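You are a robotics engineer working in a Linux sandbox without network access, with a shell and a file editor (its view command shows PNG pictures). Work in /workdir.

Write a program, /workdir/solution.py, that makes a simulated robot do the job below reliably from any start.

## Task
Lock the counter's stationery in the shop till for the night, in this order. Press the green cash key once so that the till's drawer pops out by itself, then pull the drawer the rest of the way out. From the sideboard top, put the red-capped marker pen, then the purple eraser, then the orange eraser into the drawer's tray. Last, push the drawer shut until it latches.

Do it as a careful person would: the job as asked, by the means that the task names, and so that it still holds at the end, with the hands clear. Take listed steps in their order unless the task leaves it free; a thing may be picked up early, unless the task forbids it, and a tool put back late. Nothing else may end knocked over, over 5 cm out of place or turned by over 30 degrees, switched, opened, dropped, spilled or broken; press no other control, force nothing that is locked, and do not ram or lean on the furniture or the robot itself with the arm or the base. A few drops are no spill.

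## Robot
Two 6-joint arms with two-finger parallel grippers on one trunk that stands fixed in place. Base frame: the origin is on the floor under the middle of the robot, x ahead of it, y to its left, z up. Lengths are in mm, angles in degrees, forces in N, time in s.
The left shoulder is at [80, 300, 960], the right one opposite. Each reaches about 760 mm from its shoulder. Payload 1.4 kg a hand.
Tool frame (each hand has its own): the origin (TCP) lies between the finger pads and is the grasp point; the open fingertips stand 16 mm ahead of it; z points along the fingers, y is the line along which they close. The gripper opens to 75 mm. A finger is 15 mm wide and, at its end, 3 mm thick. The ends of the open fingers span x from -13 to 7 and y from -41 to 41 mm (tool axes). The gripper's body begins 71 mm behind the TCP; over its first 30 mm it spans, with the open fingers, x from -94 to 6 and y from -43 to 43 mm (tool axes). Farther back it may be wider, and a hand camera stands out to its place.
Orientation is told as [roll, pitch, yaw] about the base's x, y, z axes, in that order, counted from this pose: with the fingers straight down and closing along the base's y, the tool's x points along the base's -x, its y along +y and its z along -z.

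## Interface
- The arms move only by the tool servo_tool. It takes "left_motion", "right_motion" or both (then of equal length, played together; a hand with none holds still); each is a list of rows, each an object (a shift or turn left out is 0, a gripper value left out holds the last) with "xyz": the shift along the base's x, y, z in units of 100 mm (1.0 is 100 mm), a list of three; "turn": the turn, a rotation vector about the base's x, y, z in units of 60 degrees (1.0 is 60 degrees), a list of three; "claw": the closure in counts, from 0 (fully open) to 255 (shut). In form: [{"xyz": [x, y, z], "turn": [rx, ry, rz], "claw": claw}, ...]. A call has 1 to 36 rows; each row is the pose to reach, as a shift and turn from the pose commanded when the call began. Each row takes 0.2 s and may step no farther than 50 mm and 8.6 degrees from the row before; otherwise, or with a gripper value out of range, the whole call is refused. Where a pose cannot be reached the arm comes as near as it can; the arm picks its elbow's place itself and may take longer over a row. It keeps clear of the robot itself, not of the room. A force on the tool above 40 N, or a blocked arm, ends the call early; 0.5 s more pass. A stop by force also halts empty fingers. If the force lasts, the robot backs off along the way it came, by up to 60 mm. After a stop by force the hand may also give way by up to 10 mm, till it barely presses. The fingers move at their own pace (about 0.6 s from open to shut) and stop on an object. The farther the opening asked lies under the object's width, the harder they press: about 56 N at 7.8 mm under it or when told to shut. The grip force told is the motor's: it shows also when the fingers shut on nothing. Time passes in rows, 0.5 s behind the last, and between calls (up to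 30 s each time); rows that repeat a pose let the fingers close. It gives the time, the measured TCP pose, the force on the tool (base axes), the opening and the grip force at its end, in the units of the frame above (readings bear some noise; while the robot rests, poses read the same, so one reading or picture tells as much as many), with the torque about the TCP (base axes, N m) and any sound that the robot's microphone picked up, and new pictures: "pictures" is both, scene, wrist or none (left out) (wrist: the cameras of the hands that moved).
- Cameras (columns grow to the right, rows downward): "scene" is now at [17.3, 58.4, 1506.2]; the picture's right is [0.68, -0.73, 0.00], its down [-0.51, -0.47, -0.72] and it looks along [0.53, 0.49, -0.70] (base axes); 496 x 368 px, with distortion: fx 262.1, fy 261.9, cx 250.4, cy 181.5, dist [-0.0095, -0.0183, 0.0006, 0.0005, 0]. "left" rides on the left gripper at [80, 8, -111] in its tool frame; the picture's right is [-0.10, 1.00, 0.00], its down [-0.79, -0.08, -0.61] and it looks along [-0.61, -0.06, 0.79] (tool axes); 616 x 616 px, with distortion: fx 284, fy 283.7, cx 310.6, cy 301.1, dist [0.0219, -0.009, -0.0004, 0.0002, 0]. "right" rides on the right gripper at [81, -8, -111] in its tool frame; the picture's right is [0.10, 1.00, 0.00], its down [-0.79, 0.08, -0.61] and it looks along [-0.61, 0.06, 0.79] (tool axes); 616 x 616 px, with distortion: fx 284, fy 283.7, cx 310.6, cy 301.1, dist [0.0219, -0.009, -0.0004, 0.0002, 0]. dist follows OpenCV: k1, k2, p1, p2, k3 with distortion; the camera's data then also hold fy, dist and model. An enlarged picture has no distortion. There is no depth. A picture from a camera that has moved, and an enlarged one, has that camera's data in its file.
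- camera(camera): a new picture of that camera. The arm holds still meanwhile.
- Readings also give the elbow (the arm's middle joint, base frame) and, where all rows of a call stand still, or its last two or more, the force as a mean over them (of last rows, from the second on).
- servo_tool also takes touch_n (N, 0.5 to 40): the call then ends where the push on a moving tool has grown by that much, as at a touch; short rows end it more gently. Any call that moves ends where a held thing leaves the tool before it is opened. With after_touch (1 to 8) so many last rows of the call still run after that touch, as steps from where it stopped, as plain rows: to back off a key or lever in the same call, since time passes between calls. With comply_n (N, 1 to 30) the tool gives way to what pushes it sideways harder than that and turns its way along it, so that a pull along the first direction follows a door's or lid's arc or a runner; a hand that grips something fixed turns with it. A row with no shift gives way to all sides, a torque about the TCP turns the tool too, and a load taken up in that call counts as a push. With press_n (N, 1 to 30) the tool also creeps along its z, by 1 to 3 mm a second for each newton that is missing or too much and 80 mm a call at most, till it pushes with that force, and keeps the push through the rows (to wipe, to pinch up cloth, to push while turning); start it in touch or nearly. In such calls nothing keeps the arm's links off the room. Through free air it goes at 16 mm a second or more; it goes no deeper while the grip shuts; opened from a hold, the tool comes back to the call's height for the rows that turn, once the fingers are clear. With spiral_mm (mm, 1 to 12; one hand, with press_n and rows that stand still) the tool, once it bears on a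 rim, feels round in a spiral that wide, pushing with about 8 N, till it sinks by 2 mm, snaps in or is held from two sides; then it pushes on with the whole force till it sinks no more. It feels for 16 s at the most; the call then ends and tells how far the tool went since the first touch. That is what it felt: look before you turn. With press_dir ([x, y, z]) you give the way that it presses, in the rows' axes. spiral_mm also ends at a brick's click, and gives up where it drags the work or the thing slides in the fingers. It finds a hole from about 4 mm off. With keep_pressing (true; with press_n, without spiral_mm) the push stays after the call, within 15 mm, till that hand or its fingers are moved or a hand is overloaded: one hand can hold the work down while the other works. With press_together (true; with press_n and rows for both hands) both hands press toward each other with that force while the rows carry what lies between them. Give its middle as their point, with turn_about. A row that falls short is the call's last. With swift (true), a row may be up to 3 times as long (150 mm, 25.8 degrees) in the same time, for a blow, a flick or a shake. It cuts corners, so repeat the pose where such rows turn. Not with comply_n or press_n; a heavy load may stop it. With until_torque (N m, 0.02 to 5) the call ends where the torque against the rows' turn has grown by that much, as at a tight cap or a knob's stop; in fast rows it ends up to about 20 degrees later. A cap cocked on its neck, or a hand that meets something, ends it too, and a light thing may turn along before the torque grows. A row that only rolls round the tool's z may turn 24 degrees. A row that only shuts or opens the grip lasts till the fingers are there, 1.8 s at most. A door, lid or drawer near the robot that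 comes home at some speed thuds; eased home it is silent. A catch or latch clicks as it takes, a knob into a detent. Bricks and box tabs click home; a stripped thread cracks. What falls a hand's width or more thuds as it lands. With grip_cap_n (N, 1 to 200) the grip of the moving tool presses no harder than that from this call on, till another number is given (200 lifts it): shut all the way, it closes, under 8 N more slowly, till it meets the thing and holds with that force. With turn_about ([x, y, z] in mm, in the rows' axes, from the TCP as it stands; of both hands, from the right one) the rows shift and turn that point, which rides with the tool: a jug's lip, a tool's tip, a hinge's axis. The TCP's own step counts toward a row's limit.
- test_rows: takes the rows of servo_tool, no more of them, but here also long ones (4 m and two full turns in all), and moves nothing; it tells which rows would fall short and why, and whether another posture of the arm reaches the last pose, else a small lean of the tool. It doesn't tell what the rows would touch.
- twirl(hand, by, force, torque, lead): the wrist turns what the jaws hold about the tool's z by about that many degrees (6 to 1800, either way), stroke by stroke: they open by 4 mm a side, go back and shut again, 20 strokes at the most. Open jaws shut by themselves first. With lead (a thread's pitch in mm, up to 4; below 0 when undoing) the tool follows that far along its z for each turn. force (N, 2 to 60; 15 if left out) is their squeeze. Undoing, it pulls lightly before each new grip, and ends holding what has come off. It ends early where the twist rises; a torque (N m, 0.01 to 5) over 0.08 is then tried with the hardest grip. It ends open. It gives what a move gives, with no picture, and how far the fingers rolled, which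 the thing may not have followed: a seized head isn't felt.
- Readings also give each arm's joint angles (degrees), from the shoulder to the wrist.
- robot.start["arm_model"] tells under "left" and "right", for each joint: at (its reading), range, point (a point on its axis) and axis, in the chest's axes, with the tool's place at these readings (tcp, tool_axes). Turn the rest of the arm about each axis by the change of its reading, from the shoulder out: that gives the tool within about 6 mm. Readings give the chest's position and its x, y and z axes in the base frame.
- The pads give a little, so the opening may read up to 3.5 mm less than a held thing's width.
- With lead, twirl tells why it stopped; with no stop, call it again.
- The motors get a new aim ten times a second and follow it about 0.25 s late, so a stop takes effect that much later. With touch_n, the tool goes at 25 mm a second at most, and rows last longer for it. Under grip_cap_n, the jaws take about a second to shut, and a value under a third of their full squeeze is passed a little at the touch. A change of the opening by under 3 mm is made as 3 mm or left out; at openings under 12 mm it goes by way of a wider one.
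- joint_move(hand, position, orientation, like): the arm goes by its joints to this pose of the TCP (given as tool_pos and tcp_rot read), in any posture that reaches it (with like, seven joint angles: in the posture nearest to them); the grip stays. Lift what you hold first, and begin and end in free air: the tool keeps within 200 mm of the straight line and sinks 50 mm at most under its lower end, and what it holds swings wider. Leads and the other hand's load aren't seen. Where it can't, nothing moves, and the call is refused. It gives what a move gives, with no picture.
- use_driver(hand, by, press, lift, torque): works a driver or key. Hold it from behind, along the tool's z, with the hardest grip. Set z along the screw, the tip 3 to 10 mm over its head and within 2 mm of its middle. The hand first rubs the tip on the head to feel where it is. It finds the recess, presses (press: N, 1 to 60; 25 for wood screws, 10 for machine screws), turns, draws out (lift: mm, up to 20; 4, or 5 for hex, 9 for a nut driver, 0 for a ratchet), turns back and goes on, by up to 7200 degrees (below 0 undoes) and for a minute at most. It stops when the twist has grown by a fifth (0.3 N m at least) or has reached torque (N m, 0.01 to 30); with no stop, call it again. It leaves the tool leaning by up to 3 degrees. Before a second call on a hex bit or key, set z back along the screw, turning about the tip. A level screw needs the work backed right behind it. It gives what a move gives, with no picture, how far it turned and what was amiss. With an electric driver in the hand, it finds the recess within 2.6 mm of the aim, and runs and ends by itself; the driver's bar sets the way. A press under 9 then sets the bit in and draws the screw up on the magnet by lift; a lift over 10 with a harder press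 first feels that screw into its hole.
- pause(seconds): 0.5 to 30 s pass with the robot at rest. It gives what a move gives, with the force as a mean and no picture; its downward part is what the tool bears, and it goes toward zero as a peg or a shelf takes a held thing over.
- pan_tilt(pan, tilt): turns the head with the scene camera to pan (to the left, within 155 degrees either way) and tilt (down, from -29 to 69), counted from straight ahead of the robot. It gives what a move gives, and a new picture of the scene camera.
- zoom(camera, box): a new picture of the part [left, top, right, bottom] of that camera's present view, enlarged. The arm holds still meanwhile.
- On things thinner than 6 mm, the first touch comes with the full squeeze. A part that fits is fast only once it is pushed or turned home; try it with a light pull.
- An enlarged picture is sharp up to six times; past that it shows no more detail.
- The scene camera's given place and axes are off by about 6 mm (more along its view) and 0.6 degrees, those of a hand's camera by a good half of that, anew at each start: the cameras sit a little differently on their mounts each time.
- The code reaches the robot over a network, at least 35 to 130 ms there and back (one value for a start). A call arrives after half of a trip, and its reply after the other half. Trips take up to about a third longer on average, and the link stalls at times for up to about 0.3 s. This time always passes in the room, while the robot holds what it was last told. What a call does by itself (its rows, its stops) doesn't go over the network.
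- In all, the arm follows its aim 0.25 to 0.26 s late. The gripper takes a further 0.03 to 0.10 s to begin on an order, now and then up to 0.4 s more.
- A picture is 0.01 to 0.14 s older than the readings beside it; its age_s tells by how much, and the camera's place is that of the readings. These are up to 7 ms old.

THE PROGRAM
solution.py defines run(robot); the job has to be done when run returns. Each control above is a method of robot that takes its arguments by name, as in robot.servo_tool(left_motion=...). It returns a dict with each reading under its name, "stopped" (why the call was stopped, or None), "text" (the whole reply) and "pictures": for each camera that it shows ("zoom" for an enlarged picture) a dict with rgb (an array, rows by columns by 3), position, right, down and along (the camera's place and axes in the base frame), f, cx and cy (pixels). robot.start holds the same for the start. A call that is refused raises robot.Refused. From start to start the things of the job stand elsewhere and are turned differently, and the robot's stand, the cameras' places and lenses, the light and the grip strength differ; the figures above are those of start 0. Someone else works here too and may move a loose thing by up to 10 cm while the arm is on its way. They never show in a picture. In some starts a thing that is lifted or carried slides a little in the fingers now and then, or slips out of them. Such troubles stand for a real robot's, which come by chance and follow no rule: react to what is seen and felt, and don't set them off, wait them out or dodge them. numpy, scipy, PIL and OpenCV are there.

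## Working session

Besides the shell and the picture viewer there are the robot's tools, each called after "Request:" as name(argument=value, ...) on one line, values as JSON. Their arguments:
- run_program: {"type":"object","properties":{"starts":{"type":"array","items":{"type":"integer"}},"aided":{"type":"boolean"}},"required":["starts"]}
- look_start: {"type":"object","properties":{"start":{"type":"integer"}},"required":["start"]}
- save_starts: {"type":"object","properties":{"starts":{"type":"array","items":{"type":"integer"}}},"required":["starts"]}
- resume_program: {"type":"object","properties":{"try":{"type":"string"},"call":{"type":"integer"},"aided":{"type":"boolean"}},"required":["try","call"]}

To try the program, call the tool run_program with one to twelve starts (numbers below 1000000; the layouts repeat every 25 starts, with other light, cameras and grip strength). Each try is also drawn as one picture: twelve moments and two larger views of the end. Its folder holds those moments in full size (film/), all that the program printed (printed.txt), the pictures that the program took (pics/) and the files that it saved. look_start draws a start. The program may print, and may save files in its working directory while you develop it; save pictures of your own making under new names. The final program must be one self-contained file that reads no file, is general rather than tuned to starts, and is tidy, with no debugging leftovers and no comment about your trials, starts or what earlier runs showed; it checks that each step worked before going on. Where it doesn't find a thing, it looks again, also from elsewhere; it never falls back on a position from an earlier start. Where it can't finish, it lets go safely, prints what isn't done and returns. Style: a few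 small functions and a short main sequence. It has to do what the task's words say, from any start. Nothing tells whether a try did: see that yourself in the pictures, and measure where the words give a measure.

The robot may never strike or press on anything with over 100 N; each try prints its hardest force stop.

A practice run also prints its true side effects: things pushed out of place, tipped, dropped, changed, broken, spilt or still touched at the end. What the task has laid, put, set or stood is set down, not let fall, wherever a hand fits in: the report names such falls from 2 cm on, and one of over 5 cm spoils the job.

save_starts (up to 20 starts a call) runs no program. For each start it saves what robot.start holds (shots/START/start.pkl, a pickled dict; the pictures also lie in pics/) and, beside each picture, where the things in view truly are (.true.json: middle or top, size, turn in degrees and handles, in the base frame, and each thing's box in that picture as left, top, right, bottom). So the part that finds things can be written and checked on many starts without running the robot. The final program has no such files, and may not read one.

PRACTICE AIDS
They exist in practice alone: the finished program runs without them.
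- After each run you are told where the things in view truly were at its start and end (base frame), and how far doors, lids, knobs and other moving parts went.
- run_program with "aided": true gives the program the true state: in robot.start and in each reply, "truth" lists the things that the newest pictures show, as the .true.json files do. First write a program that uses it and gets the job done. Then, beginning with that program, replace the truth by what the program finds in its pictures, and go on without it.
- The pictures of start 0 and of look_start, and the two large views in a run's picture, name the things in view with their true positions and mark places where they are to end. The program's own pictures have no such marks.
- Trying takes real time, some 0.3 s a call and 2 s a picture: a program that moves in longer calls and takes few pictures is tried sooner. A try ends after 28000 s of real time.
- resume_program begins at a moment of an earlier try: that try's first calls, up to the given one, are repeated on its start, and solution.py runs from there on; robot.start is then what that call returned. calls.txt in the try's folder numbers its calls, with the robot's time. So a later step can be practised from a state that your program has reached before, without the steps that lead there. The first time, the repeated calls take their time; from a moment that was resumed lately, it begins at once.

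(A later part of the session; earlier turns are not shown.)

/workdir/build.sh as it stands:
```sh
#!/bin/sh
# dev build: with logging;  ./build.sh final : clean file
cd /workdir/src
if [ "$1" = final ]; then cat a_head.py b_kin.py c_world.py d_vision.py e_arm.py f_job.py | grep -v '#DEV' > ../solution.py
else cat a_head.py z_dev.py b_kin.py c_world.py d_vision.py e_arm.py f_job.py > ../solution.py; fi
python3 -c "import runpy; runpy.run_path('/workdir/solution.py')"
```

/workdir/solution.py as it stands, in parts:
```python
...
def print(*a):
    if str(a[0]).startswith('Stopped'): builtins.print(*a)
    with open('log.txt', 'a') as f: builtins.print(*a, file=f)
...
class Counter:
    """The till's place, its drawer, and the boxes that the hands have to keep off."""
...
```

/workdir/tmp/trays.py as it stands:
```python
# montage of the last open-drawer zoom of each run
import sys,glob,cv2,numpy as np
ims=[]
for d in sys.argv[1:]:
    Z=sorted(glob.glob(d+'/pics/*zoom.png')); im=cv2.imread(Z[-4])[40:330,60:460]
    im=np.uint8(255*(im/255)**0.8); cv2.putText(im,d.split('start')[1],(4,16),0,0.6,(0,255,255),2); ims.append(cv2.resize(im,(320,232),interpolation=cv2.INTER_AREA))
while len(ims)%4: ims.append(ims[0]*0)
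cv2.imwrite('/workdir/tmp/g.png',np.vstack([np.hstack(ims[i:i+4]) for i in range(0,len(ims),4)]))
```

```bash
cd /workdir && ./build.sh final && wc -l solution.py && awk 'length>120' solution.py; grep -n -i -E "DEV|print\(|open\(|log\(|truth|start [0-9]|trial" solution.py; python3 -m pyflakes solution.py 2>&1 | head; python3 - <<'E'
import ast,re,collections
src=open('/workdir/solution.py').read()
t=ast.parse(src)
names=collections.Counter(re.findall(r'[A-Za-z_]\w*',src))
defs=[n.name for n in ast.walk(t) if isinstance(n,(ast.FunctionDef,ast.ClassDef))]
tops=[x.id for n in t.body if isinstance(n,ast.Assign) for tt in n.targets for x in ast.walk(tt) if isinstance(x,ast.Name)]
print('unused',[d for d in defs+tops if names[d]<2])
for f in ast.walk(t):
    if isinstance(f,ast.FunctionDef):
        st={x.id for x in ast.walk(f) if isinstance(x,ast.Name) and isinstance(x.ctx,ast.Store)}|{a.arg for a in f.args.args}
        ld={x.id for x in ast.walk(f) if isinstance(x,ast.Name) and isinstance(x.ctx,ast.Load)}
        if st-ld-{'_','self'}: print(f.name,st-ld)
print(sorted([(f.end_lineno-f.lineno+1,f.name) for f in ast.walk(t) if isinstance(f,ast.FunctionDef)])[-8:])
E
```

```text
1096 solution.py
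51:TRIAL_GAINS = np.array([(1, 1, 1), (1.14, 1, 0.91), (0.88, 1, 1.1), (1.08, 1, 1.08)])
525:        self.redness = np.log((rgb[..., 0] + 0.02) / (rgb[..., 1] + 0.02))
918:    for (pan, tilt), gains in itertools.product(directions, TRIAL_GAINS):
1095:        print(f'Stopped: {trouble}. Not done: {undone}.')
python3.13: No module named pyflakes
unused ['run']
[(19, 'clutter'), (19, 'grasp_on'), (20, 'pull_drawer'), (21, 'carry'), (21, 'find_till'), (22, 'travel'), (25, 'press_key'), (26, 'fill_tray')]
```

```bash
cd /workdir && sed -i 's/TRIAL_GAINS/CAST_GAINS/g' src/*.py && ./build.sh final && grep -n CAST_GAINS solution.py && md5sum solution.py
```

```text
51:CAST_GAINS = np.array([(1, 1, 1), (1.14, 1, 0.91), (0.88, 1, 1.1), (1.08, 1, 1.08)])
918:    for (pan, tilt), gains in itertools.product(directions, CAST_GAINS):
496754282d76485be2aaedd73196412d  solution.py
```

Request:
run_program(starts=[1000,1001,1002,1003,1004,1005,1006,1007,1008,1009,1010,1011])

```text
start 1000: the program ran to its end; ended at 313 s after 210 calls; force stops 0; side effects: none; picture: runs/026_start1000/film.png
truly, at the start (base frame, mm): cash till key middle [666.0, 267.0, 934.0], slid to -0.0 (shut 0.0, open 4.0); till drawer middle [598.0, 357.0, 832.0], slid to 0.0 (shut 0.0, open 150.0); marker pen middle [272.0, 577.0, 809.0], turned -80.0 degrees; till coin tray top [556.0, 316.0, 816.0], turned -45.0 degrees; eraser middle [476.0, 540.0, 806.0], turned -100.0 degrees; twenty pence till key middle [508.0, 426.0, 934.0], slid to -0.0 (shut 0.0, open 4.0); fifty pence till key middle [547.0, 386.0, 934.0], slid to -0.0 (shut 0.0, open 4.0); one pound fifty till key middle [587.0, 346.0, 934.0], slid to -0.0 (shut 0.0, open 4.0); clear till key middle [626.0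, 307.0, 934.0], slid to -0.0 (shut 0.0, open 4.0); shop till middle [636.0, 396.0, 902.0], turned -45.0 degrees
truly, at the end (base frame, mm): cash till key middle [666.0, 267.0, 934.0], slid to -0.0 (shut 0.0, open 4.0); till drawer middle [598.0, 357.0, 832.0], slid to 0.0 (shut 0.0, open 150.0); marker pen middle [529.0, 331.0, 824.0], turned 136.0 degrees; till coin tray top [557.0, 316.0, 816.0], turned -45.0 degrees; eraser middle [506.0, 392.0, 822.0], turned -40.0 degrees
truly, parts that move: cash till key slides from 0 (shut) to 4 (open) mm: -0 at the start, -0 to 3.7 on the way, -0 at the end; till drawer slides from 0 (shut) to 150 (open) mm: 0 at the start, 0 to 150 on the way, 0 at the end; twenty pence till key slides from 0 (shut) to 4 (open) mm: -0 at the start, -0 to -0 on the way, -0 at the end; fifty pence till key slides from 0 (shut) to 4 (open) mm: -0 at the start, -0 to -0 on the way, -0 at the end; one pound fifty till key slides from 0 (shut) to 4 (open) mm: -0 at the start, -0 to -0 on the way, -0 at the end; clear till key slides from 0 (shut) to 4 (open) mm: -0 at the start, -0 to -0 on the way, -0 at the end; cash box lid turns from 0 (shut) to 105 (open) degrees: -0 at the start, -0 to -0 on the way, -0 at the end; cash box key turns from 0 (shut) to 90 (open) degrees: 0 at the start, 0 to 0 on the way, 0 at the end

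start 1001: the program ran to its end; ended at 354 s after 245 calls; force stops 0; side effects: none; picture: runs/026_start1001/film.png
truly, at the start (base frame, mm): cash till key middle [737.0, 197.0, 934.0], slid to -0.0 (shut 0.0, open 4.0); till drawer middle [669.0, 287.0, 832.0], slid to 0.0 (shut 0.0, open 150.0); marker pen middle [470.0, 463.0, 809.0], turned 137.0 degrees; till coin tray top [627.0, 245.0, 816.0], turned -45.0 degrees; eraser middle [421.0, 371.0, 806.0], turned 174.0 degrees; eraser middle [556.0, 482.0, 806.0], turned -166.0 degrees; twenty pence till key middle [578.0, 355.0, 934.0], slid to -0.0 (shut 0.0, open 4.0); coin middle [368.0, 495.0, 801.0], turned -45.0 degrees; fifty pence till key middle [618.0, 315.0, 934.0], slid to -0.0 (shut 0.0, open 4.0); one pound fifty till key middle [658.0, 276.0, 934.0], slid to -0.0 (shut 0.0, open 4.0); clear till key middle [697.0, 236.0, 934.0], slid to -0.0 (shut 0.0, open 4.0); shop till middle [707.0, 325.0, 902.0], turned -45.0 degrees; cash box lid middle [500.0, 670.0, 876.0], turned to -0.0 degrees (shut 0.0, open 105.0); cash box middle [502.0, 672.0, 826.0], turned -45.0 degrees; top sideboard drawer middle [334.0, 631.0, 630.0], slid to 0.0 (shut 0.0, open 308.0)
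truly, at the end (base frame, mm): cash till key middle [737.0, 197.0, 934.0], slid to -0.0 (shut 0.0, open 4.0); till drawer middle [669.0, 287.0, 832.0], slid to -0.0 (shut 0.0, open 150.0); marker pen middle [600.0, 253.0, 825.0], turned 123.0 degrees; till coin tray top [627.0, 245.0, 816.0], turned -45.0 degrees; eraser middle [634.0, 272.0, 822.0], turned 129.0 degrees
truly, parts that move: cash till key slides from 0 (shut) to 4 (open) mm: -0 at the start, -0 to 4 on the way, -0 at the end; till drawer slides from 0 (shut) to 150 (open) mm: 0 at the start, 0 to 150 on the way, -0 at the end; twenty pence till key slides from 0 (shut) to 4 (open) mm: -0 at the start, -0 to -0 on the way, -0 at the end; fifty pence till key slides from 0 (shut) to 4 (open) mm: -0 at the start, -0 to -0 on the way, -0 at the end; one pound fifty till key slides from 0 (shut) to 4 (open) mm: -0 at the start, -0 to -0 on the way, -0 at the end; clear till key slides from 0 (shut) to 4 (open) mm: -0 at the start, -0 to -0 on the way, -0 at the end; cash box lid turns from 0 (shut) to 105 (open) degrees: -0 at the start, -0 to -0 on the way, -0 at the end; top sideboard drawer slides from 0 (shut) to 308 (open) mm: 0 at the start, 0 to 0 on the way, 0 at the end

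start 1002: the program ran to its end; ended at 312 s after 194 calls; force stops 0; side effects: none; picture: runs/026_start1002/film.png
truly, at the start (base frame, mm): cash till key middle [660.0, -282.0, 934.0], slid to -0.0 (shut 0.0, open 4.0); till drawer middle [676.0, -170.0, 832.0], slid to 0.0 (shut 0.0, open 150.0); marker pen middle [624.0, 222.0, 809.0], turned -12.0 degrees; till coin tray top [617.0, -170.0, 816.0], turned -90.0 degrees; eraser middle [565.0, 44.0, 806.0], turned 152.0 degrees; eraser middle [674.0, 34.0, 806.0], turned 160.0 degrees; coin middle [610.0, 190.0, 801.0], turned -90.0 degrees; clear till key middle [660.0, -226.0, 934.0], slid to -0.0 (shut 0.0, open 4.0); one pound fifty till key middle [660.0, -170.0, 934.0], slid to -0.0 (shut 0.0, open 4.0); fifty pence till key middle [660.0, -114.0, 934.0], slid to -0.0 (shut 0.0, open 4.0); cash box key middle [739.0, 219.0, 836.0], turned to 0.0 degrees (shut 0.0, open 90.0); twenty pence till key middle [660.0, -58.0, 934.0], slid to -0.0 (shut 0.0, open 4.0); top sideboard drawer middle [682.0, 310.0, 630.0], slid to 0.0 (shut 0.0, open 308.0); shop till middle [730.0, -170.0, 902.0], turned -90.0 degrees; bag of carded red buttons middle [570.0, -675.0, 765.0], turned -86.0 degrees; cash box lid middle [828.0, 220.0, 876.0], turned to -0.0 degrees (shut 0.0, open 105.0)
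truly, at the end (base frame, mm): cash till key middle [660.0, -282.0, 934.0], slid to -0.0 (shut 0.0, open 4.0); till drawer middle [676.0, -170.0, 832.0], slid to 0.0 (shut 0.0, open 150.0); marker pen middle [600.0, -114.0, 825.0], turned -93.0 degrees; till coin tray top [617.0, -170.0, 816.0], turned -90.0 degrees; eraser middle [642.0, -79.0, 822.0], turned 93.0 degrees
truly, parts that move: cash till key slides from 0 (shut) to 4 (open) mm: -0 at the start, -0 to 4 on the way, -0 at the end; till drawer slides from 0 (shut) to 150 (open) mm: 0 at the start, 0 to 150 on the way, 0 at the end; clear till key slides from 0 (shut) to 4 (open) mm: -0 at the start, -0 to -0 on the way, -0 at the end; one pound fifty till key slides from 0 (shut) to 4 (open) mm: -0 at the start, -0 to -0 on the way, -0 at the end; fifty pence till key slides from 0 (shut) to 4 (open) mm: -0 at the start, -0 to -0 on the way, -0 at the end; cash box key turns from 0 (shut) to 90 (open) degrees: 0 at the start, 0 to 0 on the way, 0 at the end; twenty pence till key slides from 0 (shut) to 4 (open) mm: -0 at the start, -0 to -0 on the way, -0 at the end; top sideboard drawer slides from 0 (shut) to 308 (open) mm: 0 at the start, 0 to 0 on the way, 0 at the end

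start 1003: the program ran to its end; ended at 292 s after 193 calls; force stops 0; side effects: none; picture: runs/026_start1003/film.png
truly, at the start (base frame, mm): cash till key middle [737.0, 197.0, 934.0], slid to -0.0 (shut 0.0, open 4.0); till drawer middle [669.0, 287.0, 832.0], slid to 0.0 (shut 0.0, open 150.0); marker pen middle [456.0, 401.0, 809.0], turned 27.0 degrees; till coin tray top [627.0, 245.0, 816.0], turned -45.0 degrees; eraser middle [355.0, 423.0, 806.0], turned -48.0 degrees; eraser middle [576.0, 501.0, 806.0], turned 158.0 degrees; twenty pence till key middle [578.0, 355.0, 934.0], slid to -0.0 (shut 0.0, open 4.0); coin middle [368.0, 495.0, 801.0], turned -45.0 degrees; fifty pence till key middle [618.0, 315.0, 934.0], slid to -0.0 (shut 0.0, open 4.0); one pound fifty till key middle [658.0, 276.0, 934.0], slid to -0.0 (shut 0.0, open 4.0); clear till key middle [697.0, 236.0, 934.0], slid to -0.0 (shut 0.0, open 4.0); shop till middle [707.0, 325.0, 902.0], turned -45.0 degrees; cash box lid middle [500.0, 670.0, 876.0], turned to -0.0 degrees (shut 0.0, open 105.0); cash box middle [502.0, 672.0, 826.0], turned -45.0 degrees; top sideboard drawer middle [334.0, 631.0, 630.0], slid to 0.0 (shut 0.0, open 308.0)
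truly, at the end (base frame, mm): cash till key middle [737.0, 197.0, 934.0], slid to -0.0 (shut 0.0, open 4.0); till drawer middle [669.0, 287.0, 832.0], slid to -0.0 (shut 0.0, open 150.0); marker pen middle [632.0, 217.0, 824.0], turned -49.0 degrees; till coin tray top [627.0, 245.0, 816.0], turned -45.0 degrees; eraser middle [577.0, 315.0, 822.0], turned -132.0 degrees
truly, parts that move: cash till key slides from 0 (shut) to 4 (open) mm: -0 at the start, -0 to 4 on the way, -0 at the end; till drawer slides from 0 (shut) to 150 (open) mm: 0 at the start, 0 to 150 on the way, -0 at the end; twenty pence till key slides from 0 (shut) to 4 (open) mm: -0 at the start, -0 to -0 on the way, -0 at the end; fifty pence till key slides from 0 (shut) to 4 (open) mm: -0 at the start, -0 to -0 on the way, -0 at the end; one pound fifty till key slides from 0 (shut) to 4 (open) mm: -0 at the start, -0 to -0 on the way, -0 at the end; clear till key slides from 0 (shut) to 4 (open) mm: -0 at the start, -0 to -0 on the way, -0 at the end; cash box lid turns from 0 (shut) to 105 (open) degrees: -0 at the start, -0 to -0 on the way, -0 at the end; top sideboard drawer slides from 0 (shut) to 308 (open) mm: 0 at the start, 0 to 0 on the way, 0 at the end

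start 1004: the program ran to its end; ended at 303 s after 196 calls; force stops 0; side effects: none; picture: runs/026_start1004/film.png
truly, at the start (base frame, mm): cash till key middle [660.0, -182.0, 934.0], slid to -0.0 (shut 0.0, open 4.0); till drawer middle [676.0, -70.0, 832.0], slid to 0.0 (shut 0.0, open 150.0); marker pen middle [563.0, 326.0, 809.0], turned -86.0 degrees; till coin tray top [617.0, -70.0, 816.0], turned -90.0 degrees; eraser middle [675.0, 212.0, 806.0], turned -41.0 degrees; eraser middle [696.0, 283.0, 806.0], turned 48.0 degrees; coin middle [610.0, 290.0, 801.0], turned -90.0 degrees; clear till key middle [660.0, -126.0, 934.0], slid to -0.0 (shut 0.0, open 4.0); bag of carded red buttons middle [570.0, -575.0, 765.0], turned -86.0 degrees; one pound fifty till key middle [660.0, -70.0, 934.0], slid to -0.0 (shut 0.0, open 4.0); twenty pence till key middle [660.0, 42.0, 934.0], slid to -0.0 (shut 0.0, open 4.0); fifty pence till key middle [660.0, -14.0, 934.0], slid to -0.0 (shut 0.0, open 4.0); top sideboard drawer middle [682.0, 410.0, 630.0], slid to 0.0 (shut 0.0, open 308.0); cash box lid middle [828.0, 320.0, 876.0], turned to -0.0 degrees (shut 0.0, open 105.0); shop till middle [730.0, -70.0, 902.0], turned -90.0 degrees; cash box middle [830.0, 320.0, 826.0], turned -90.0 degrees
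truly, at the end (base frame, mm): cash till key middle [660.0, -182.0, 934.0], slid to -0.0 (shut 0.0, open 4.0); till drawer middle [676.0, -70.0, 832.0], slid to -0.0 (shut 0.0, open 150.0); marker pen middle [610.0, -19.0, 824.0], turned 81.0 degrees; till coin tray top [617.0, -70.0, 816.0], turned -90.0 degrees; eraser middle [609.0, -171.0, 822.0], turned -26.0 degrees
truly, parts that move: cash till key slides from 0 (shut) to 4 (open) mm: -0 at the start, -0 to 4 on the way, -0 at the end; till drawer slides from 0 (shut) to 150 (open) mm: 0 at the start, 0 to 150 on the way, -0 at the end; clear till key slides from 0 (shut) to 4 (open) mm: -0 at the start, -0 to -0 on the way, -0 at the end; one pound fifty till key slides from 0 (shut) to 4 (open) mm: -0 at the start, -0 to -0 on the way, -0 at the end; twenty pence till key slides from 0 (shut) to 4 (open) mm: -0 at the start, -0 to -0 on the way, -0 at the end; fifty pence till key slides from 0 (shut) to 4 (open) mm: -0 at the start, -0 to -0 on the way, -0 at the end; top sideboard drawer slides from 0 (shut) to 308 (open) mm: 0 at the start, 0 to 0 on the way, 0 at the end; cash box lid turns from 0 (shut) to 105 (open) degrees: -0 at the start, -0 to -0 on the way, -0 at the end

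start 1005: the program ran to its end; ended at 343 s after 199 calls; force stops 0; side effects: none; picture: runs/026_start1005/film.png
truly, at the start (base frame, mm): cash till key middle [710.0, -232.0, 934.0], slid to -0.0 (shut 0.0, open 4.0); till drawer middle [726.0, -120.0, 832.0], slid to 0.0 (shut 0.0, open 150.0); marker pen middle [687.0, 274.0, 810.0], turned 37.0 degrees; eraser middle [629.0, 85.0, 806.0], turned 164.0 degrees; eraser middle [734.0, 160.0, 806.0], turned 3.0 degrees; clear till key middle [710.0, -176.0, 934.0], slid to -0.0 (shut 0.0, open 4.0); one pound fifty till key middle [710.0, -120.0, 934.0], slid to -0.0 (shut 0.0, open 4.0); fifty pence till key middle [710.0, -64.0, 934.0], slid to -0.0 (shut 0.0, open 4.0); bag of carded red buttons middle [620.0, -625.0, 765.0], turned -86.0 degrees; top sideboard drawer middle [732.0, 360.0, 630.0], slid to 0.0 (shut 0.0, open 308.0); twenty pence till key middle [710.0, -8.0, 934.0], slid to -0.0 (shut 0.0, open 4.0)
truly, at the end (base frame, mm): cash till key middle [710.0, -232.0, 934.0], slid to -0.0 (shut 0.0, open 4.0); till drawer middle [726.0, -120.0, 832.0], slid to -0.0 (shut 0.0, open 150.0); marker pen middle [653.0, -81.0, 824.0], turned -95.0 degrees; eraser middle [687.0, -51.0, 822.0], turned -87.0 degrees
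truly, parts that move: cash till key slides from 0 (shut) to 4 (open) mm: -0 at the start, -0 to 4 on the way, -0 at the end; till drawer slides from 0 (shut) to 150 (open) mm: 0 at the start, 0 to 150 on the way, -0 at the end; clear till key slides from 0 (shut) to 4 (open) mm: -0 at the start, -0 to -0 on the way, -0 at the end; one pound fifty till key slides from 0 (shut) to 4 (open) mm: -0 at the start, -0 to -0 on the way, -0 at the end; fifty pence till key slides from 0 (shut) to 4 (open) mm: -0 at the start, -0 to -0 on the way, -0 at the end; top sideboard drawer slides from 0 (shut) to 308 (open) mm: 0 at the start, 0 to 0 on the way, 0 at the end; twenty pence till key slides from 0 (shut) to 4 (open) mm: -0 at the start, -0 to -0 on the way, -0 at the end; cash box key turns from 0 (shut) to 90 (open) degrees: 0 at the start, 0 to 0 on the way, 0 at the end

start 1006: the program ran to its end; ended at 275 s after 189 calls; force stops 0; side effects: none; picture: runs/026_start1006/film.png
truly, at the start (base frame, mm): cash till key middle [737.0, 126.0, 934.0], slid to -0.0 (shut 0.0, open 4.0); till drawer middle [669.0, 216.0, 832.0], slid to 0.0 (shut 0.0, open 150.0); marker pen middle [415.0, 443.0, 809.0], turned 134.0 degrees; eraser middle [456.0, 305.0, 806.0], turned -74.0 degrees; coin middle [368.0, 424.0, 801.0], turned -45.0 degrees; twenty pence till key middle [578.0, 284.0, 934.0], slid to -0.0 (shut 0.0, open 4.0); fifty pence till key middle [618.0, 245.0, 934.0], slid to -0.0 (shut 0.0, open 4.0); one pound fifty till key middle [658.0, 205.0, 934.0], slid to -0.0 (shut 0.0, open 4.0); cash box lid middle [500.0, 599.0, 876.0], turned to -0.0 degrees (shut 0.0, open 105.0); cash box middle [502.0, 601.0, 826.0], turned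 -45.0 degrees; clear till key middle [697.0, 165.0, 934.0], slid to -0.0 (shut 0.0, open 4.0); shop till middle [707.0, 255.0, 902.0], turned -45.0 degrees; top sideboard drawer middle [334.0, 560.0, 630.0], slid to 0.0 (shut 0.0, open 308.0); shop till plug middle [670.0, 600.0, 1000.0], turned -45.0 degrees; shop till cord middle [781.0, 456.0, 818.0]
truly, at the end (base frame, mm): cash till key middle [737.0, 126.0, 934.0], slid to -0.0 (shut 0.0, open 4.0); till drawer middle [669.0, 216.0, 832.0], slid to -0.0 (shut 0.0, open 150.0); marker pen middle [581.0, 198.0, 825.0], turned 122.0 degrees; eraser middle [629.0, 208.0, 822.0], turned -48.0 degrees
truly, parts that move: cash till key slides from 0 (shut) to 4 (open) mm: -0 at the start, -0 to 4 on the way, -0 at the end; till drawer slides from 0 (shut) to 150 (open) mm: 0 at the start, 0 to 150 on the way, -0 at the end; twenty pence till key slides from 0 (shut) to 4 (open) mm: -0 at the start, -0 to -0 on the way, -0 at the end; fifty pence till key slides from 0 (shut) to 4 (open) mm: -0 at the start, -0 to -0 on the way, -0 at the end; one pound fifty till key slides from 0 (shut) to 4 (open) mm: -0 at the start, -0 to -0 on the way, -0 at the end; cash box lid turns from 0 (shut) to 105 (open) degrees: -0 at the start, -0 to -0 on the way, -0 at the end; clear till key slides from 0 (shut) to 4 (open) mm: -0 at the start, -0 to -0 on the way, -0 at the end; top sideboard drawer slides from 0 (shut) to 308 (open) mm: 0 at the start, 0 to 0 on the way, 0 at the end

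start 1007: the program ran to its end; ended at 309 s after 181 calls; force stops 0; side effects: none; picture: runs/026_start1007/film.png
truly, at the start (base frame, mm): cash till key middle [610.0, -232.0, 934.0], slid to -0.0 (shut 0.0, open 4.0); till drawer middle [626.0, -120.0, 832.0], slid to 0.0 (shut 0.0, open 150.0); marker pen middle [520.0, 256.0, 810.0], turned 124.0 degrees; eraser middle [659.0, 170.0, 806.0], turned -109.0 degrees; eraser middle [630.0, 72.0, 806.0], turned -176.0 degrees; coin middle [560.0, 240.0, 801.0], turned -90.0 degrees; clear till key middle [610.0, -176.0, 934.0], slid to -0.0 (shut 0.0, open 4.0); one pound fifty till key middle [610.0, -120.0, 934.0], slid to -0.0 (shut 0.0, open 4.0); fifty pence till key middle [610.0, -64.0, 934.0], slid to -0.0 (shut 0.0, open 4.0); top sideboard drawer middle [632.0, 360.0, 630.0], slid to 0.0 (shut 0.0, open 308.0); bag of carded red buttons middle [520.0, -625.0, 765.0], turned -86.0 degrees; twenty pence till key middle [610.0, -8.0, 934.0], slid to -0.0 (shut 0.0, open 4.0); shop till middle [680.0, -120.0, 902.0], turned -90.0 degrees; cash box lid middle [778.0, 270.0, 876.0], turned to -0.0 degrees (shut 0.0, open 105.0); cash box middle [780.0, 270.0, 826.0], turned -90.0 degrees; floral cotton square middle [672.0, 637.0, 801.0], its own corners [[522.0, 792.0, 801.0], [518.0, 510.0, 803.0], [804.0, 494.0, 801.0], [810.0, 777.0, 803.0]], 100% lying open
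truly, at the end (base frame, mm): cash till key middle [610.0, -232.0, 934.0], slid to -0.0 (shut 0.0, open 4.0); till drawer middle [626.0, -120.0, 832.0], slid to -0.0 (shut 0.0, open 150.0); marker pen middle [545.0, -70.0, 826.0], turned 82.0 degrees; eraser middle [584.0, -83.0, 822.0], turned 96.0 degrees
truly, parts that move: cash till key slides from 0 (shut) to 4 (open) mm: -0 at the start, -0 to 4 on the way, -0 at the end; till drawer slides from 0 (shut) to 150 (open) mm: 0 at the start, 0 to 150 on the way, -0 at the end; clear till key slides from 0 (shut) to 4 (open) mm: -0 at the start, -0 to -0 on the way, -0 at the end; one pound fifty till key slides from 0 (shut) to 4 (open) mm: -0 at the start, -0 to -0 on the way, -0 at the end; fifty pence till key slides from 0 (shut) to 4 (open) mm: -0 at the start, -0 to -0 on the way, -0 at the end; top sideboard drawer slides from 0 (shut) to 308 (open) mm: 0 at the start, 0 to 0 on the way, 0 at the end; twenty pence till key slides from 0 (shut) to 4 (open) mm: -0 at the start, -0 to -0 on the way, -0 at the end; cash box lid turns from 0 (shut) to 105 (open) degrees: -0 at the start, -0 to -0 on the way, -0 at the end

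start 1008: the program ran to its end; ended at 274 s after 187 calls; force stops 0; side effects: none; picture: runs/026_start1008/film.png
truly, at the start (base frame, mm): cash till key middle [610.0, -432.0, 934.0], slid to -0.0 (shut 0.0, open 4.0); till drawer middle [626.0, -320.0, 832.0], slid to 0.0 (shut 0.0, open 150.0); marker pen middle [586.0, 81.0, 808.0], turned -24.0 degrees; eraser middle [508.0, -56.0, 806.0], turned -83.0 degrees; eraser middle [686.0, -110.0, 806.0], turned -161.0 degrees; coin middle [560.0, 40.0, 801.0], turned -90.0 degrees; floral cotton square middle [672.0, 437.0, 801.0], its own corners [[522.0, 592.0, 801.0], [518.0, 310.0, 803.0], [804.0, 294.0, 801.0], [810.0, 577.0, 803.0]], 100% lying open; bag of carded red buttons middle [520.0, -825.0, 765.0], turned -86.0 degrees; top sideboard drawer middle [632.0, 160.0, 630.0], slid to 0.0 (shut 0.0, open 308.0); cash box key middle [689.0, 69.0, 836.0], turned to 0.0 degrees (shut 0.0, open 90.0); bag of carded blue buttons middle [455.0, -925.0, 765.0], turned -95.0 degrees; cash box lid middle [778.0, 70.0, 876.0], turned to -0.0 degrees (shut 0.0, open 105.0)
truly, at the end (base frame, mm): cash till key middle [610.0, -432.0, 934.0], slid to -0.0 (shut 0.0, open 4.0); till drawer middle [626.0, -320.0, 832.0], slid to -0.0 (shut 0.0, open 150.0); marker pen middle [557.0, -369.0, 824.0], turned -93.0 degrees; till coin tray top [567.0, -320.0, 816.0], turned -90.0 degrees; eraser middle [582.0, -379.0, 822.0], turned -89.0 degrees; eraser middle [564.0, -273.0, 822.0], turned 175.0 degrees
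truly, parts that move: cash till key slides from 0 (shut) to 4 (open) mm: -0 at the start, -0 to 4 on the way, -0 at the end; till drawer slides from 0 (shut) to 150 (open) mm: 0 at the start, 0 to 150 on the way, -0 at the end; top sideboard drawer slides from 0 (shut) to 308 (open) mm: 0 at the start, 0 to 0 on the way, 0 at the end; cash box key turns from 0 (shut) to 90 (open) degrees: 0 at the start, 0 to 0 on the way, 0 at the end; cash box lid turns from 0 (shut) to 105 (open) degrees: -0 at the start, -0 to -0 on the way, -0 at the end; clear till key slides from 0 (shut) to 4 (open) mm: -0 at the start, -0 to -0 on the way, -0 at the end; one pound fifty till key slides from 0 (shut) to 4 (open) mm: -0 at the start, -0 to -0 on the way, -0 at the end; fifty pence till key slides from 0 (shut) to 4 (open) mm: -0 at the start, -0 to -0 on the way, -0 at the end

start 1009: the program ran to its end; ended at 302 s after 193 calls; force stops 0; side effects: none; picture: runs/026_start1009/film.png
truly, at the start (base frame, mm): cash till key middle [660.0, -282.0, 934.0], slid to -0.0 (shut 0.0, open 4.0); till drawer middle [676.0, -170.0, 832.0], slid to 0.0 (shut 0.0, open 150.0); marker pen middle [597.0, 139.0, 809.0], turned 167.0 degrees; till coin tray top [617.0, -170.0, 816.0], turned -90.0 degrees; eraser middle [698.0, 137.0, 806.0], turned 108.0 degrees; eraser middle [635.0, 68.0, 806.0], turned 123.0 degrees; coin middle [610.0, 190.0, 801.0], turned -90.0 degrees; clear till key middle [660.0, -226.0, 934.0], slid to -0.0 (shut 0.0, open 4.0); one pound fifty till key middle [660.0, -170.0, 934.0], slid to -0.0 (shut 0.0, open 4.0); fifty pence till key middle [660.0, -114.0, 934.0], slid to -0.0 (shut 0.0, open 4.0); twenty pence till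 key middle [660.0, -58.0, 934.0], slid to -0.0 (shut 0.0, open 4.0); top sideboard drawer middle [682.0, 310.0, 630.0], slid to 0.0 (shut 0.0, open 308.0); shop till middle [730.0, -170.0, 902.0], turned -90.0 degrees; bag of carded red buttons middle [570.0, -675.0, 765.0], turned -86.0 degrees; cash box lid middle [828.0, 220.0, 876.0], turned to -0.0 degrees (shut 0.0, open 105.0); floral cotton square middle [722.0, 587.0, 801.0], its own corners [[572.0, 742.0, 801.0], [568.0, 460.0, 803.0], [854.0, 444.0, 801.0], [860.0, 727.0, 803.0]], 100% lying open
truly, at the end (base frame, mm): cash till key middle [660.0, -282.0, 934.0], slid to -0.0 (shut 0.0, open 4.0); till drawer middle [676.0, -170.0, 832.0], slid to -0.0 (shut 0.0, open 150.0); marker pen middle [602.0, -118.0, 825.0], turned 88.0 degrees; till coin tray top [617.0, -170.0, 816.0], turned -90.0 degrees; eraser middle [642.0, -106.0, 822.0], turned 91.0 degrees
truly, parts that move: cash till key slides from 0 (shut) to 4 (open) mm: -0 at the start, -0 to 3.6 on the way, -0 at the end; till drawer slides from 0 (shut) to 150 (open) mm: 0 at the start, 0 to 150 on the way, -0 at the end; clear till key slides from 0 (shut) to 4 (open) mm: -0 at the start, -0 to -0 on the way, -0 at the end; one pound fifty till key slides from 0 (shut) to 4 (open) mm: -0 at the start, -0 to -0 on the way, -0 at the end; fifty pence till key slides from 0 (shut) to 4 (open) mm: -0 at the start, -0 to -0 on the way, -0 at the end; twenty pence till key slides from 0 (shut) to 4 (open) mm: -0 at the start, -0 to -0 on the way, -0 at the end; top sideboard drawer slides from 0 (shut) to 308 (open) mm: 0 at the start, 0 to 0 on the way, 0 at the end; cash box lid turns from 0 (shut) to 105 (open) degrees: -0 at the start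, -0 to -0 on the way, -0 at the end

start 1010: the program ran to its end; ended at 259 s after 185 calls; force stops 0; side effects: none; picture: runs/026_start1010/film.png
truly, at the start (base frame, mm): cash till key middle [666.0, 197.0, 934.0], slid to -0.0 (shut 0.0, open 4.0); till drawer middle [598.0, 287.0, 832.0], slid to 0.0 (shut 0.0, open 150.0); marker pen middle [316.0, 438.0, 809.0], turned -51.0 degrees; eraser middle [369.0, 537.0, 806.0], turned -89.0 degrees; eraser middle [433.0, 466.0, 806.0], turned 57.0 degrees; coin middle [297.0, 495.0, 801.0], turned -45.0 degrees; twenty pence till key middle [508.0, 355.0, 934.0], slid to -0.0 (shut 0.0, open 4.0); fifty pence till key middle [547.0, 315.0, 934.0], slid to -0.0 (shut 0.0, open 4.0); one pound fifty till key middle [587.0, 276.0, 934.0], slid to -0.0 (shut 0.0, open 4.0); clear till key middle [626.0, 236.0, 934.0], slid to -0.0 (shut 0.0, open 4.0); shop till middle [636.0, 325.0, 902.0], turned -45.0 degrees; cash box lid middle [430.0, 670.0, 876.0], turned to -0.0 degrees (shut 0.0, open 105.0); cash box middle [431.0, 672.0, 826.0], turned -45.0 degrees; top sideboard drawer middle [263.0, 631.0, 630.0], slid to 0.0 (shut 0.0, open 308.0)
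truly, at the end (base frame, mm): cash till key middle [666.0, 197.0, 934.0], slid to -0.0 (shut 0.0, open 4.0); till drawer middle [598.0, 287.0, 832.0], slid to -0.0 (shut 0.0, open 150.0); marker pen middle [546.0, 233.0, 825.0], turned 133.0 degrees; eraser middle [503.0, 314.0, 822.0], turned -31.0 degrees; floral cotton square middle [95.0, 855.0, 801.0], its own corners [[-120.0, 859.0, 801.0], [76.0, 656.0, 803.0], [290.0, 848.0, 801.0], [94.0, 1051.0, 803.0]], 100% lying open
truly, parts that move: cash till key slides from 0 (shut) to 4 (open) mm: -0 at the start, -0 to 4 on the way, -0 at the end; till drawer slides from 0 (shut) to 150 (open) mm: 0 at the start, 0 to 150 on the way, -0 at the end; twenty pence till key slides from 0 (shut) to 4 (open) mm: -0 at the start, -0 to -0 on the way, -0 at the end; fifty pence till key slides from 0 (shut) to 4 (open) mm: -0 at the start, -0 to -0 on the way, -0 at the end; one pound fifty till key slides from 0 (shut) to 4 (open) mm: -0 at the start, -0 to -0 on the way, -0 at the end; clear till key slides from 0 (shut) to 4 (open) mm: -0 at the start, -0 to -0 on the way, -0 at the end; cash box lid turns from 0 (shut) to 105 (open) degrees: -0 at the start, -0 to -0 on the way, -0 at the end; top sideboard drawer slides from 0 (shut) to 308 (open) mm: 0 at the start, 0 to 0 on the way, 0 at the end

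start 1011: the program ran to its end; ended at 301 s after 194 calls; force stops 0; side effects: none; picture: runs/026_start1011/film.png
truly, at the start (base frame, mm): cash till key middle [737.0, 126.0, 934.0], slid to -0.0 (shut 0.0, open 4.0); till drawer middle [669.0, 216.0, 832.0], slid to 0.0 (shut 0.0, open 150.0); marker pen middle [389.0, 397.0, 809.0], turned 62.0 degrees; eraser middle [465.0, 369.0, 806.0], turned -76.0 degrees; eraser middle [504.0, 436.0, 806.0], turned -58.0 degrees; coin middle [368.0, 424.0, 801.0], turned -45.0 degrees; twenty pence till key middle [578.0, 284.0, 934.0], slid to -0.0 (shut 0.0, open 4.0); fifty pence till key middle [618.0, 245.0, 934.0], slid to -0.0 (shut 0.0, open 4.0); one pound fifty till key middle [658.0, 205.0, 934.0], slid to -0.0 (shut 0.0, open 4.0); cash box lid middle [500.0, 599.0, 876.0], turned to -0.0 degrees (shut 0.0, open 105.0); cash box middle [502.0, 601.0, 826.0], turned -45.0 degrees; clear till key middle [697.0, 165.0, 934.0], slid to -0.0 (shut 0.0, open 4.0); shop till middle [707.0, 255.0, 902.0], turned -45.0 degrees; top sideboard drawer middle [334.0, 560.0, 630.0], slid to 0.0 (shut 0.0, open 308.0); shop till plug middle [670.0, 600.0, 1000.0], turned -45.0 degrees; shop till cord middle [781.0, 456.0, 818.0]
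truly, at the end (base frame, mm): cash till key middle [737.0, 126.0, 934.0], slid to -0.0 (shut 0.0, open 4.0); till drawer middle [669.0, 216.0, 832.0], slid to -0.0 (shut 0.0, open 150.0); marker pen middle [587.0, 194.0, 825.0], turned -50.0 degrees; eraser middle [632.0, 198.0, 822.0], turned -50.0 degrees; floral cotton square middle [166.0, 785.0, 801.0], its own corners [[-49.0, 788.0, 801.0], [147.0, 585.0, 803.0], [360.0, 777.0, 801.0], [165.0, 980.0, 803.0]], 100% lying open
truly, parts that move: cash till key slides from 0 (shut) to 4 (open) mm: -0 at the start, -0 to 3.7 on the way, -0 at the end; till drawer slides from 0 (shut) to 150 (open) mm: 0 at the start, 0 to 150 on the way, -0 at the end; twenty pence till key slides from 0 (shut) to 4 (open) mm: -0 at the start, -0 to -0 on the way, -0 at the end; fifty pence till key slides from 0 (shut) to 4 (open) mm: -0 at the start, -0 to -0 on the way, -0 at the end; one pound fifty till key slides from 0 (shut) to 4 (open) mm: -0 at the start, -0 to -0 on the way, -0 at the end; cash box lid turns from 0 (shut) to 105 (open) degrees: -0 at the start, -0 to -0 on the way, -0 at the end; clear till key slides from 0 (shut) to 4 (open) mm: -0 at the start, -0 to -0 on the way, -0 at the end; top sideboard drawer slides from 0 (shut) to 308 (open) mm: 0 at the start, 0 to 0 on the way, 0 at the end
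```

```bash
cd /workdir; tail -n 5 runs/026_*/printed.txt | head -40; head -c 900 runs/026_start1001/calls.txt; echo; grep -c . runs/026_start1001/calls.txt; grep -il -E "left the tool|thud" runs/026_*/calls.txt; python3 tmp/trays.py runs/026_*
```

```text
==> runs/026_start1000/printed.txt <==

==> runs/026_start1001/printed.txt <==

==> runs/026_start1002/printed.txt <==

==> runs/026_start1003/printed.txt <==

==> runs/026_start1004/printed.txt <==

==> runs/026_start1005/printed.txt <==

==> runs/026_start1006/printed.txt <==

==> runs/026_start1007/printed.txt <==

==> runs/026_start1008/printed.txt <==

==> runs/026_start1009/printed.txt <==

==> runs/026_start1010/printed.txt <==

==> runs/026_start1011/printed.txt <==
1 1.2 s servo_tool
2 2.4 s servo_tool
3 3.4 s servo_tool
4 7.9 s servo_tool
5 8.9 s servo_tool
6 13.4 s servo_tool
7 14.7 s pan_tilt
8 16.2 s pan_tilt
9 16.4 s zoom
10 16.6 s zoom
11 16.8 s zoom
12 22.9 s servo_tool
13 27.4 s servo_tool
14 28.1 s servo_tool
15 28.3 s camera
16 29.4 s servo_tool
17 29.5 s camera
18 31.4 s servo_tool
19 32.2 s servo_tool
20 32.3 s camera
21 33.6 s servo_tool
22 33.7 s camera
23 34.8 s servo_tool
24 35.7 s servo_tool
25 36.5 s servo_tool
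26 37.3 s servo_tool
27 38.1 s servo_tool
28 39.1 s servo_tool
29 40.1 s servo_tool
30 45.0 s servo_tool
31 49.4 s servo_tool
32 49.5 s zoom
33 49.7 s zoom
34 55.9 s servo_tool
35 58.6 s servo_tool
36 60.2 s servo_tool
37 61.0 s servo_tool
38 61.8 s servo_tool
39 62.6 s servo_tool
40 63.4 s servo_tool
41 64.6 s servo_tool
42 66.0 s servo_tool
43 66.8 s servo_tool
44 67.6 s servo_tool
45 68.4 s servo_tool
46 69.2 s servo_too
245
```

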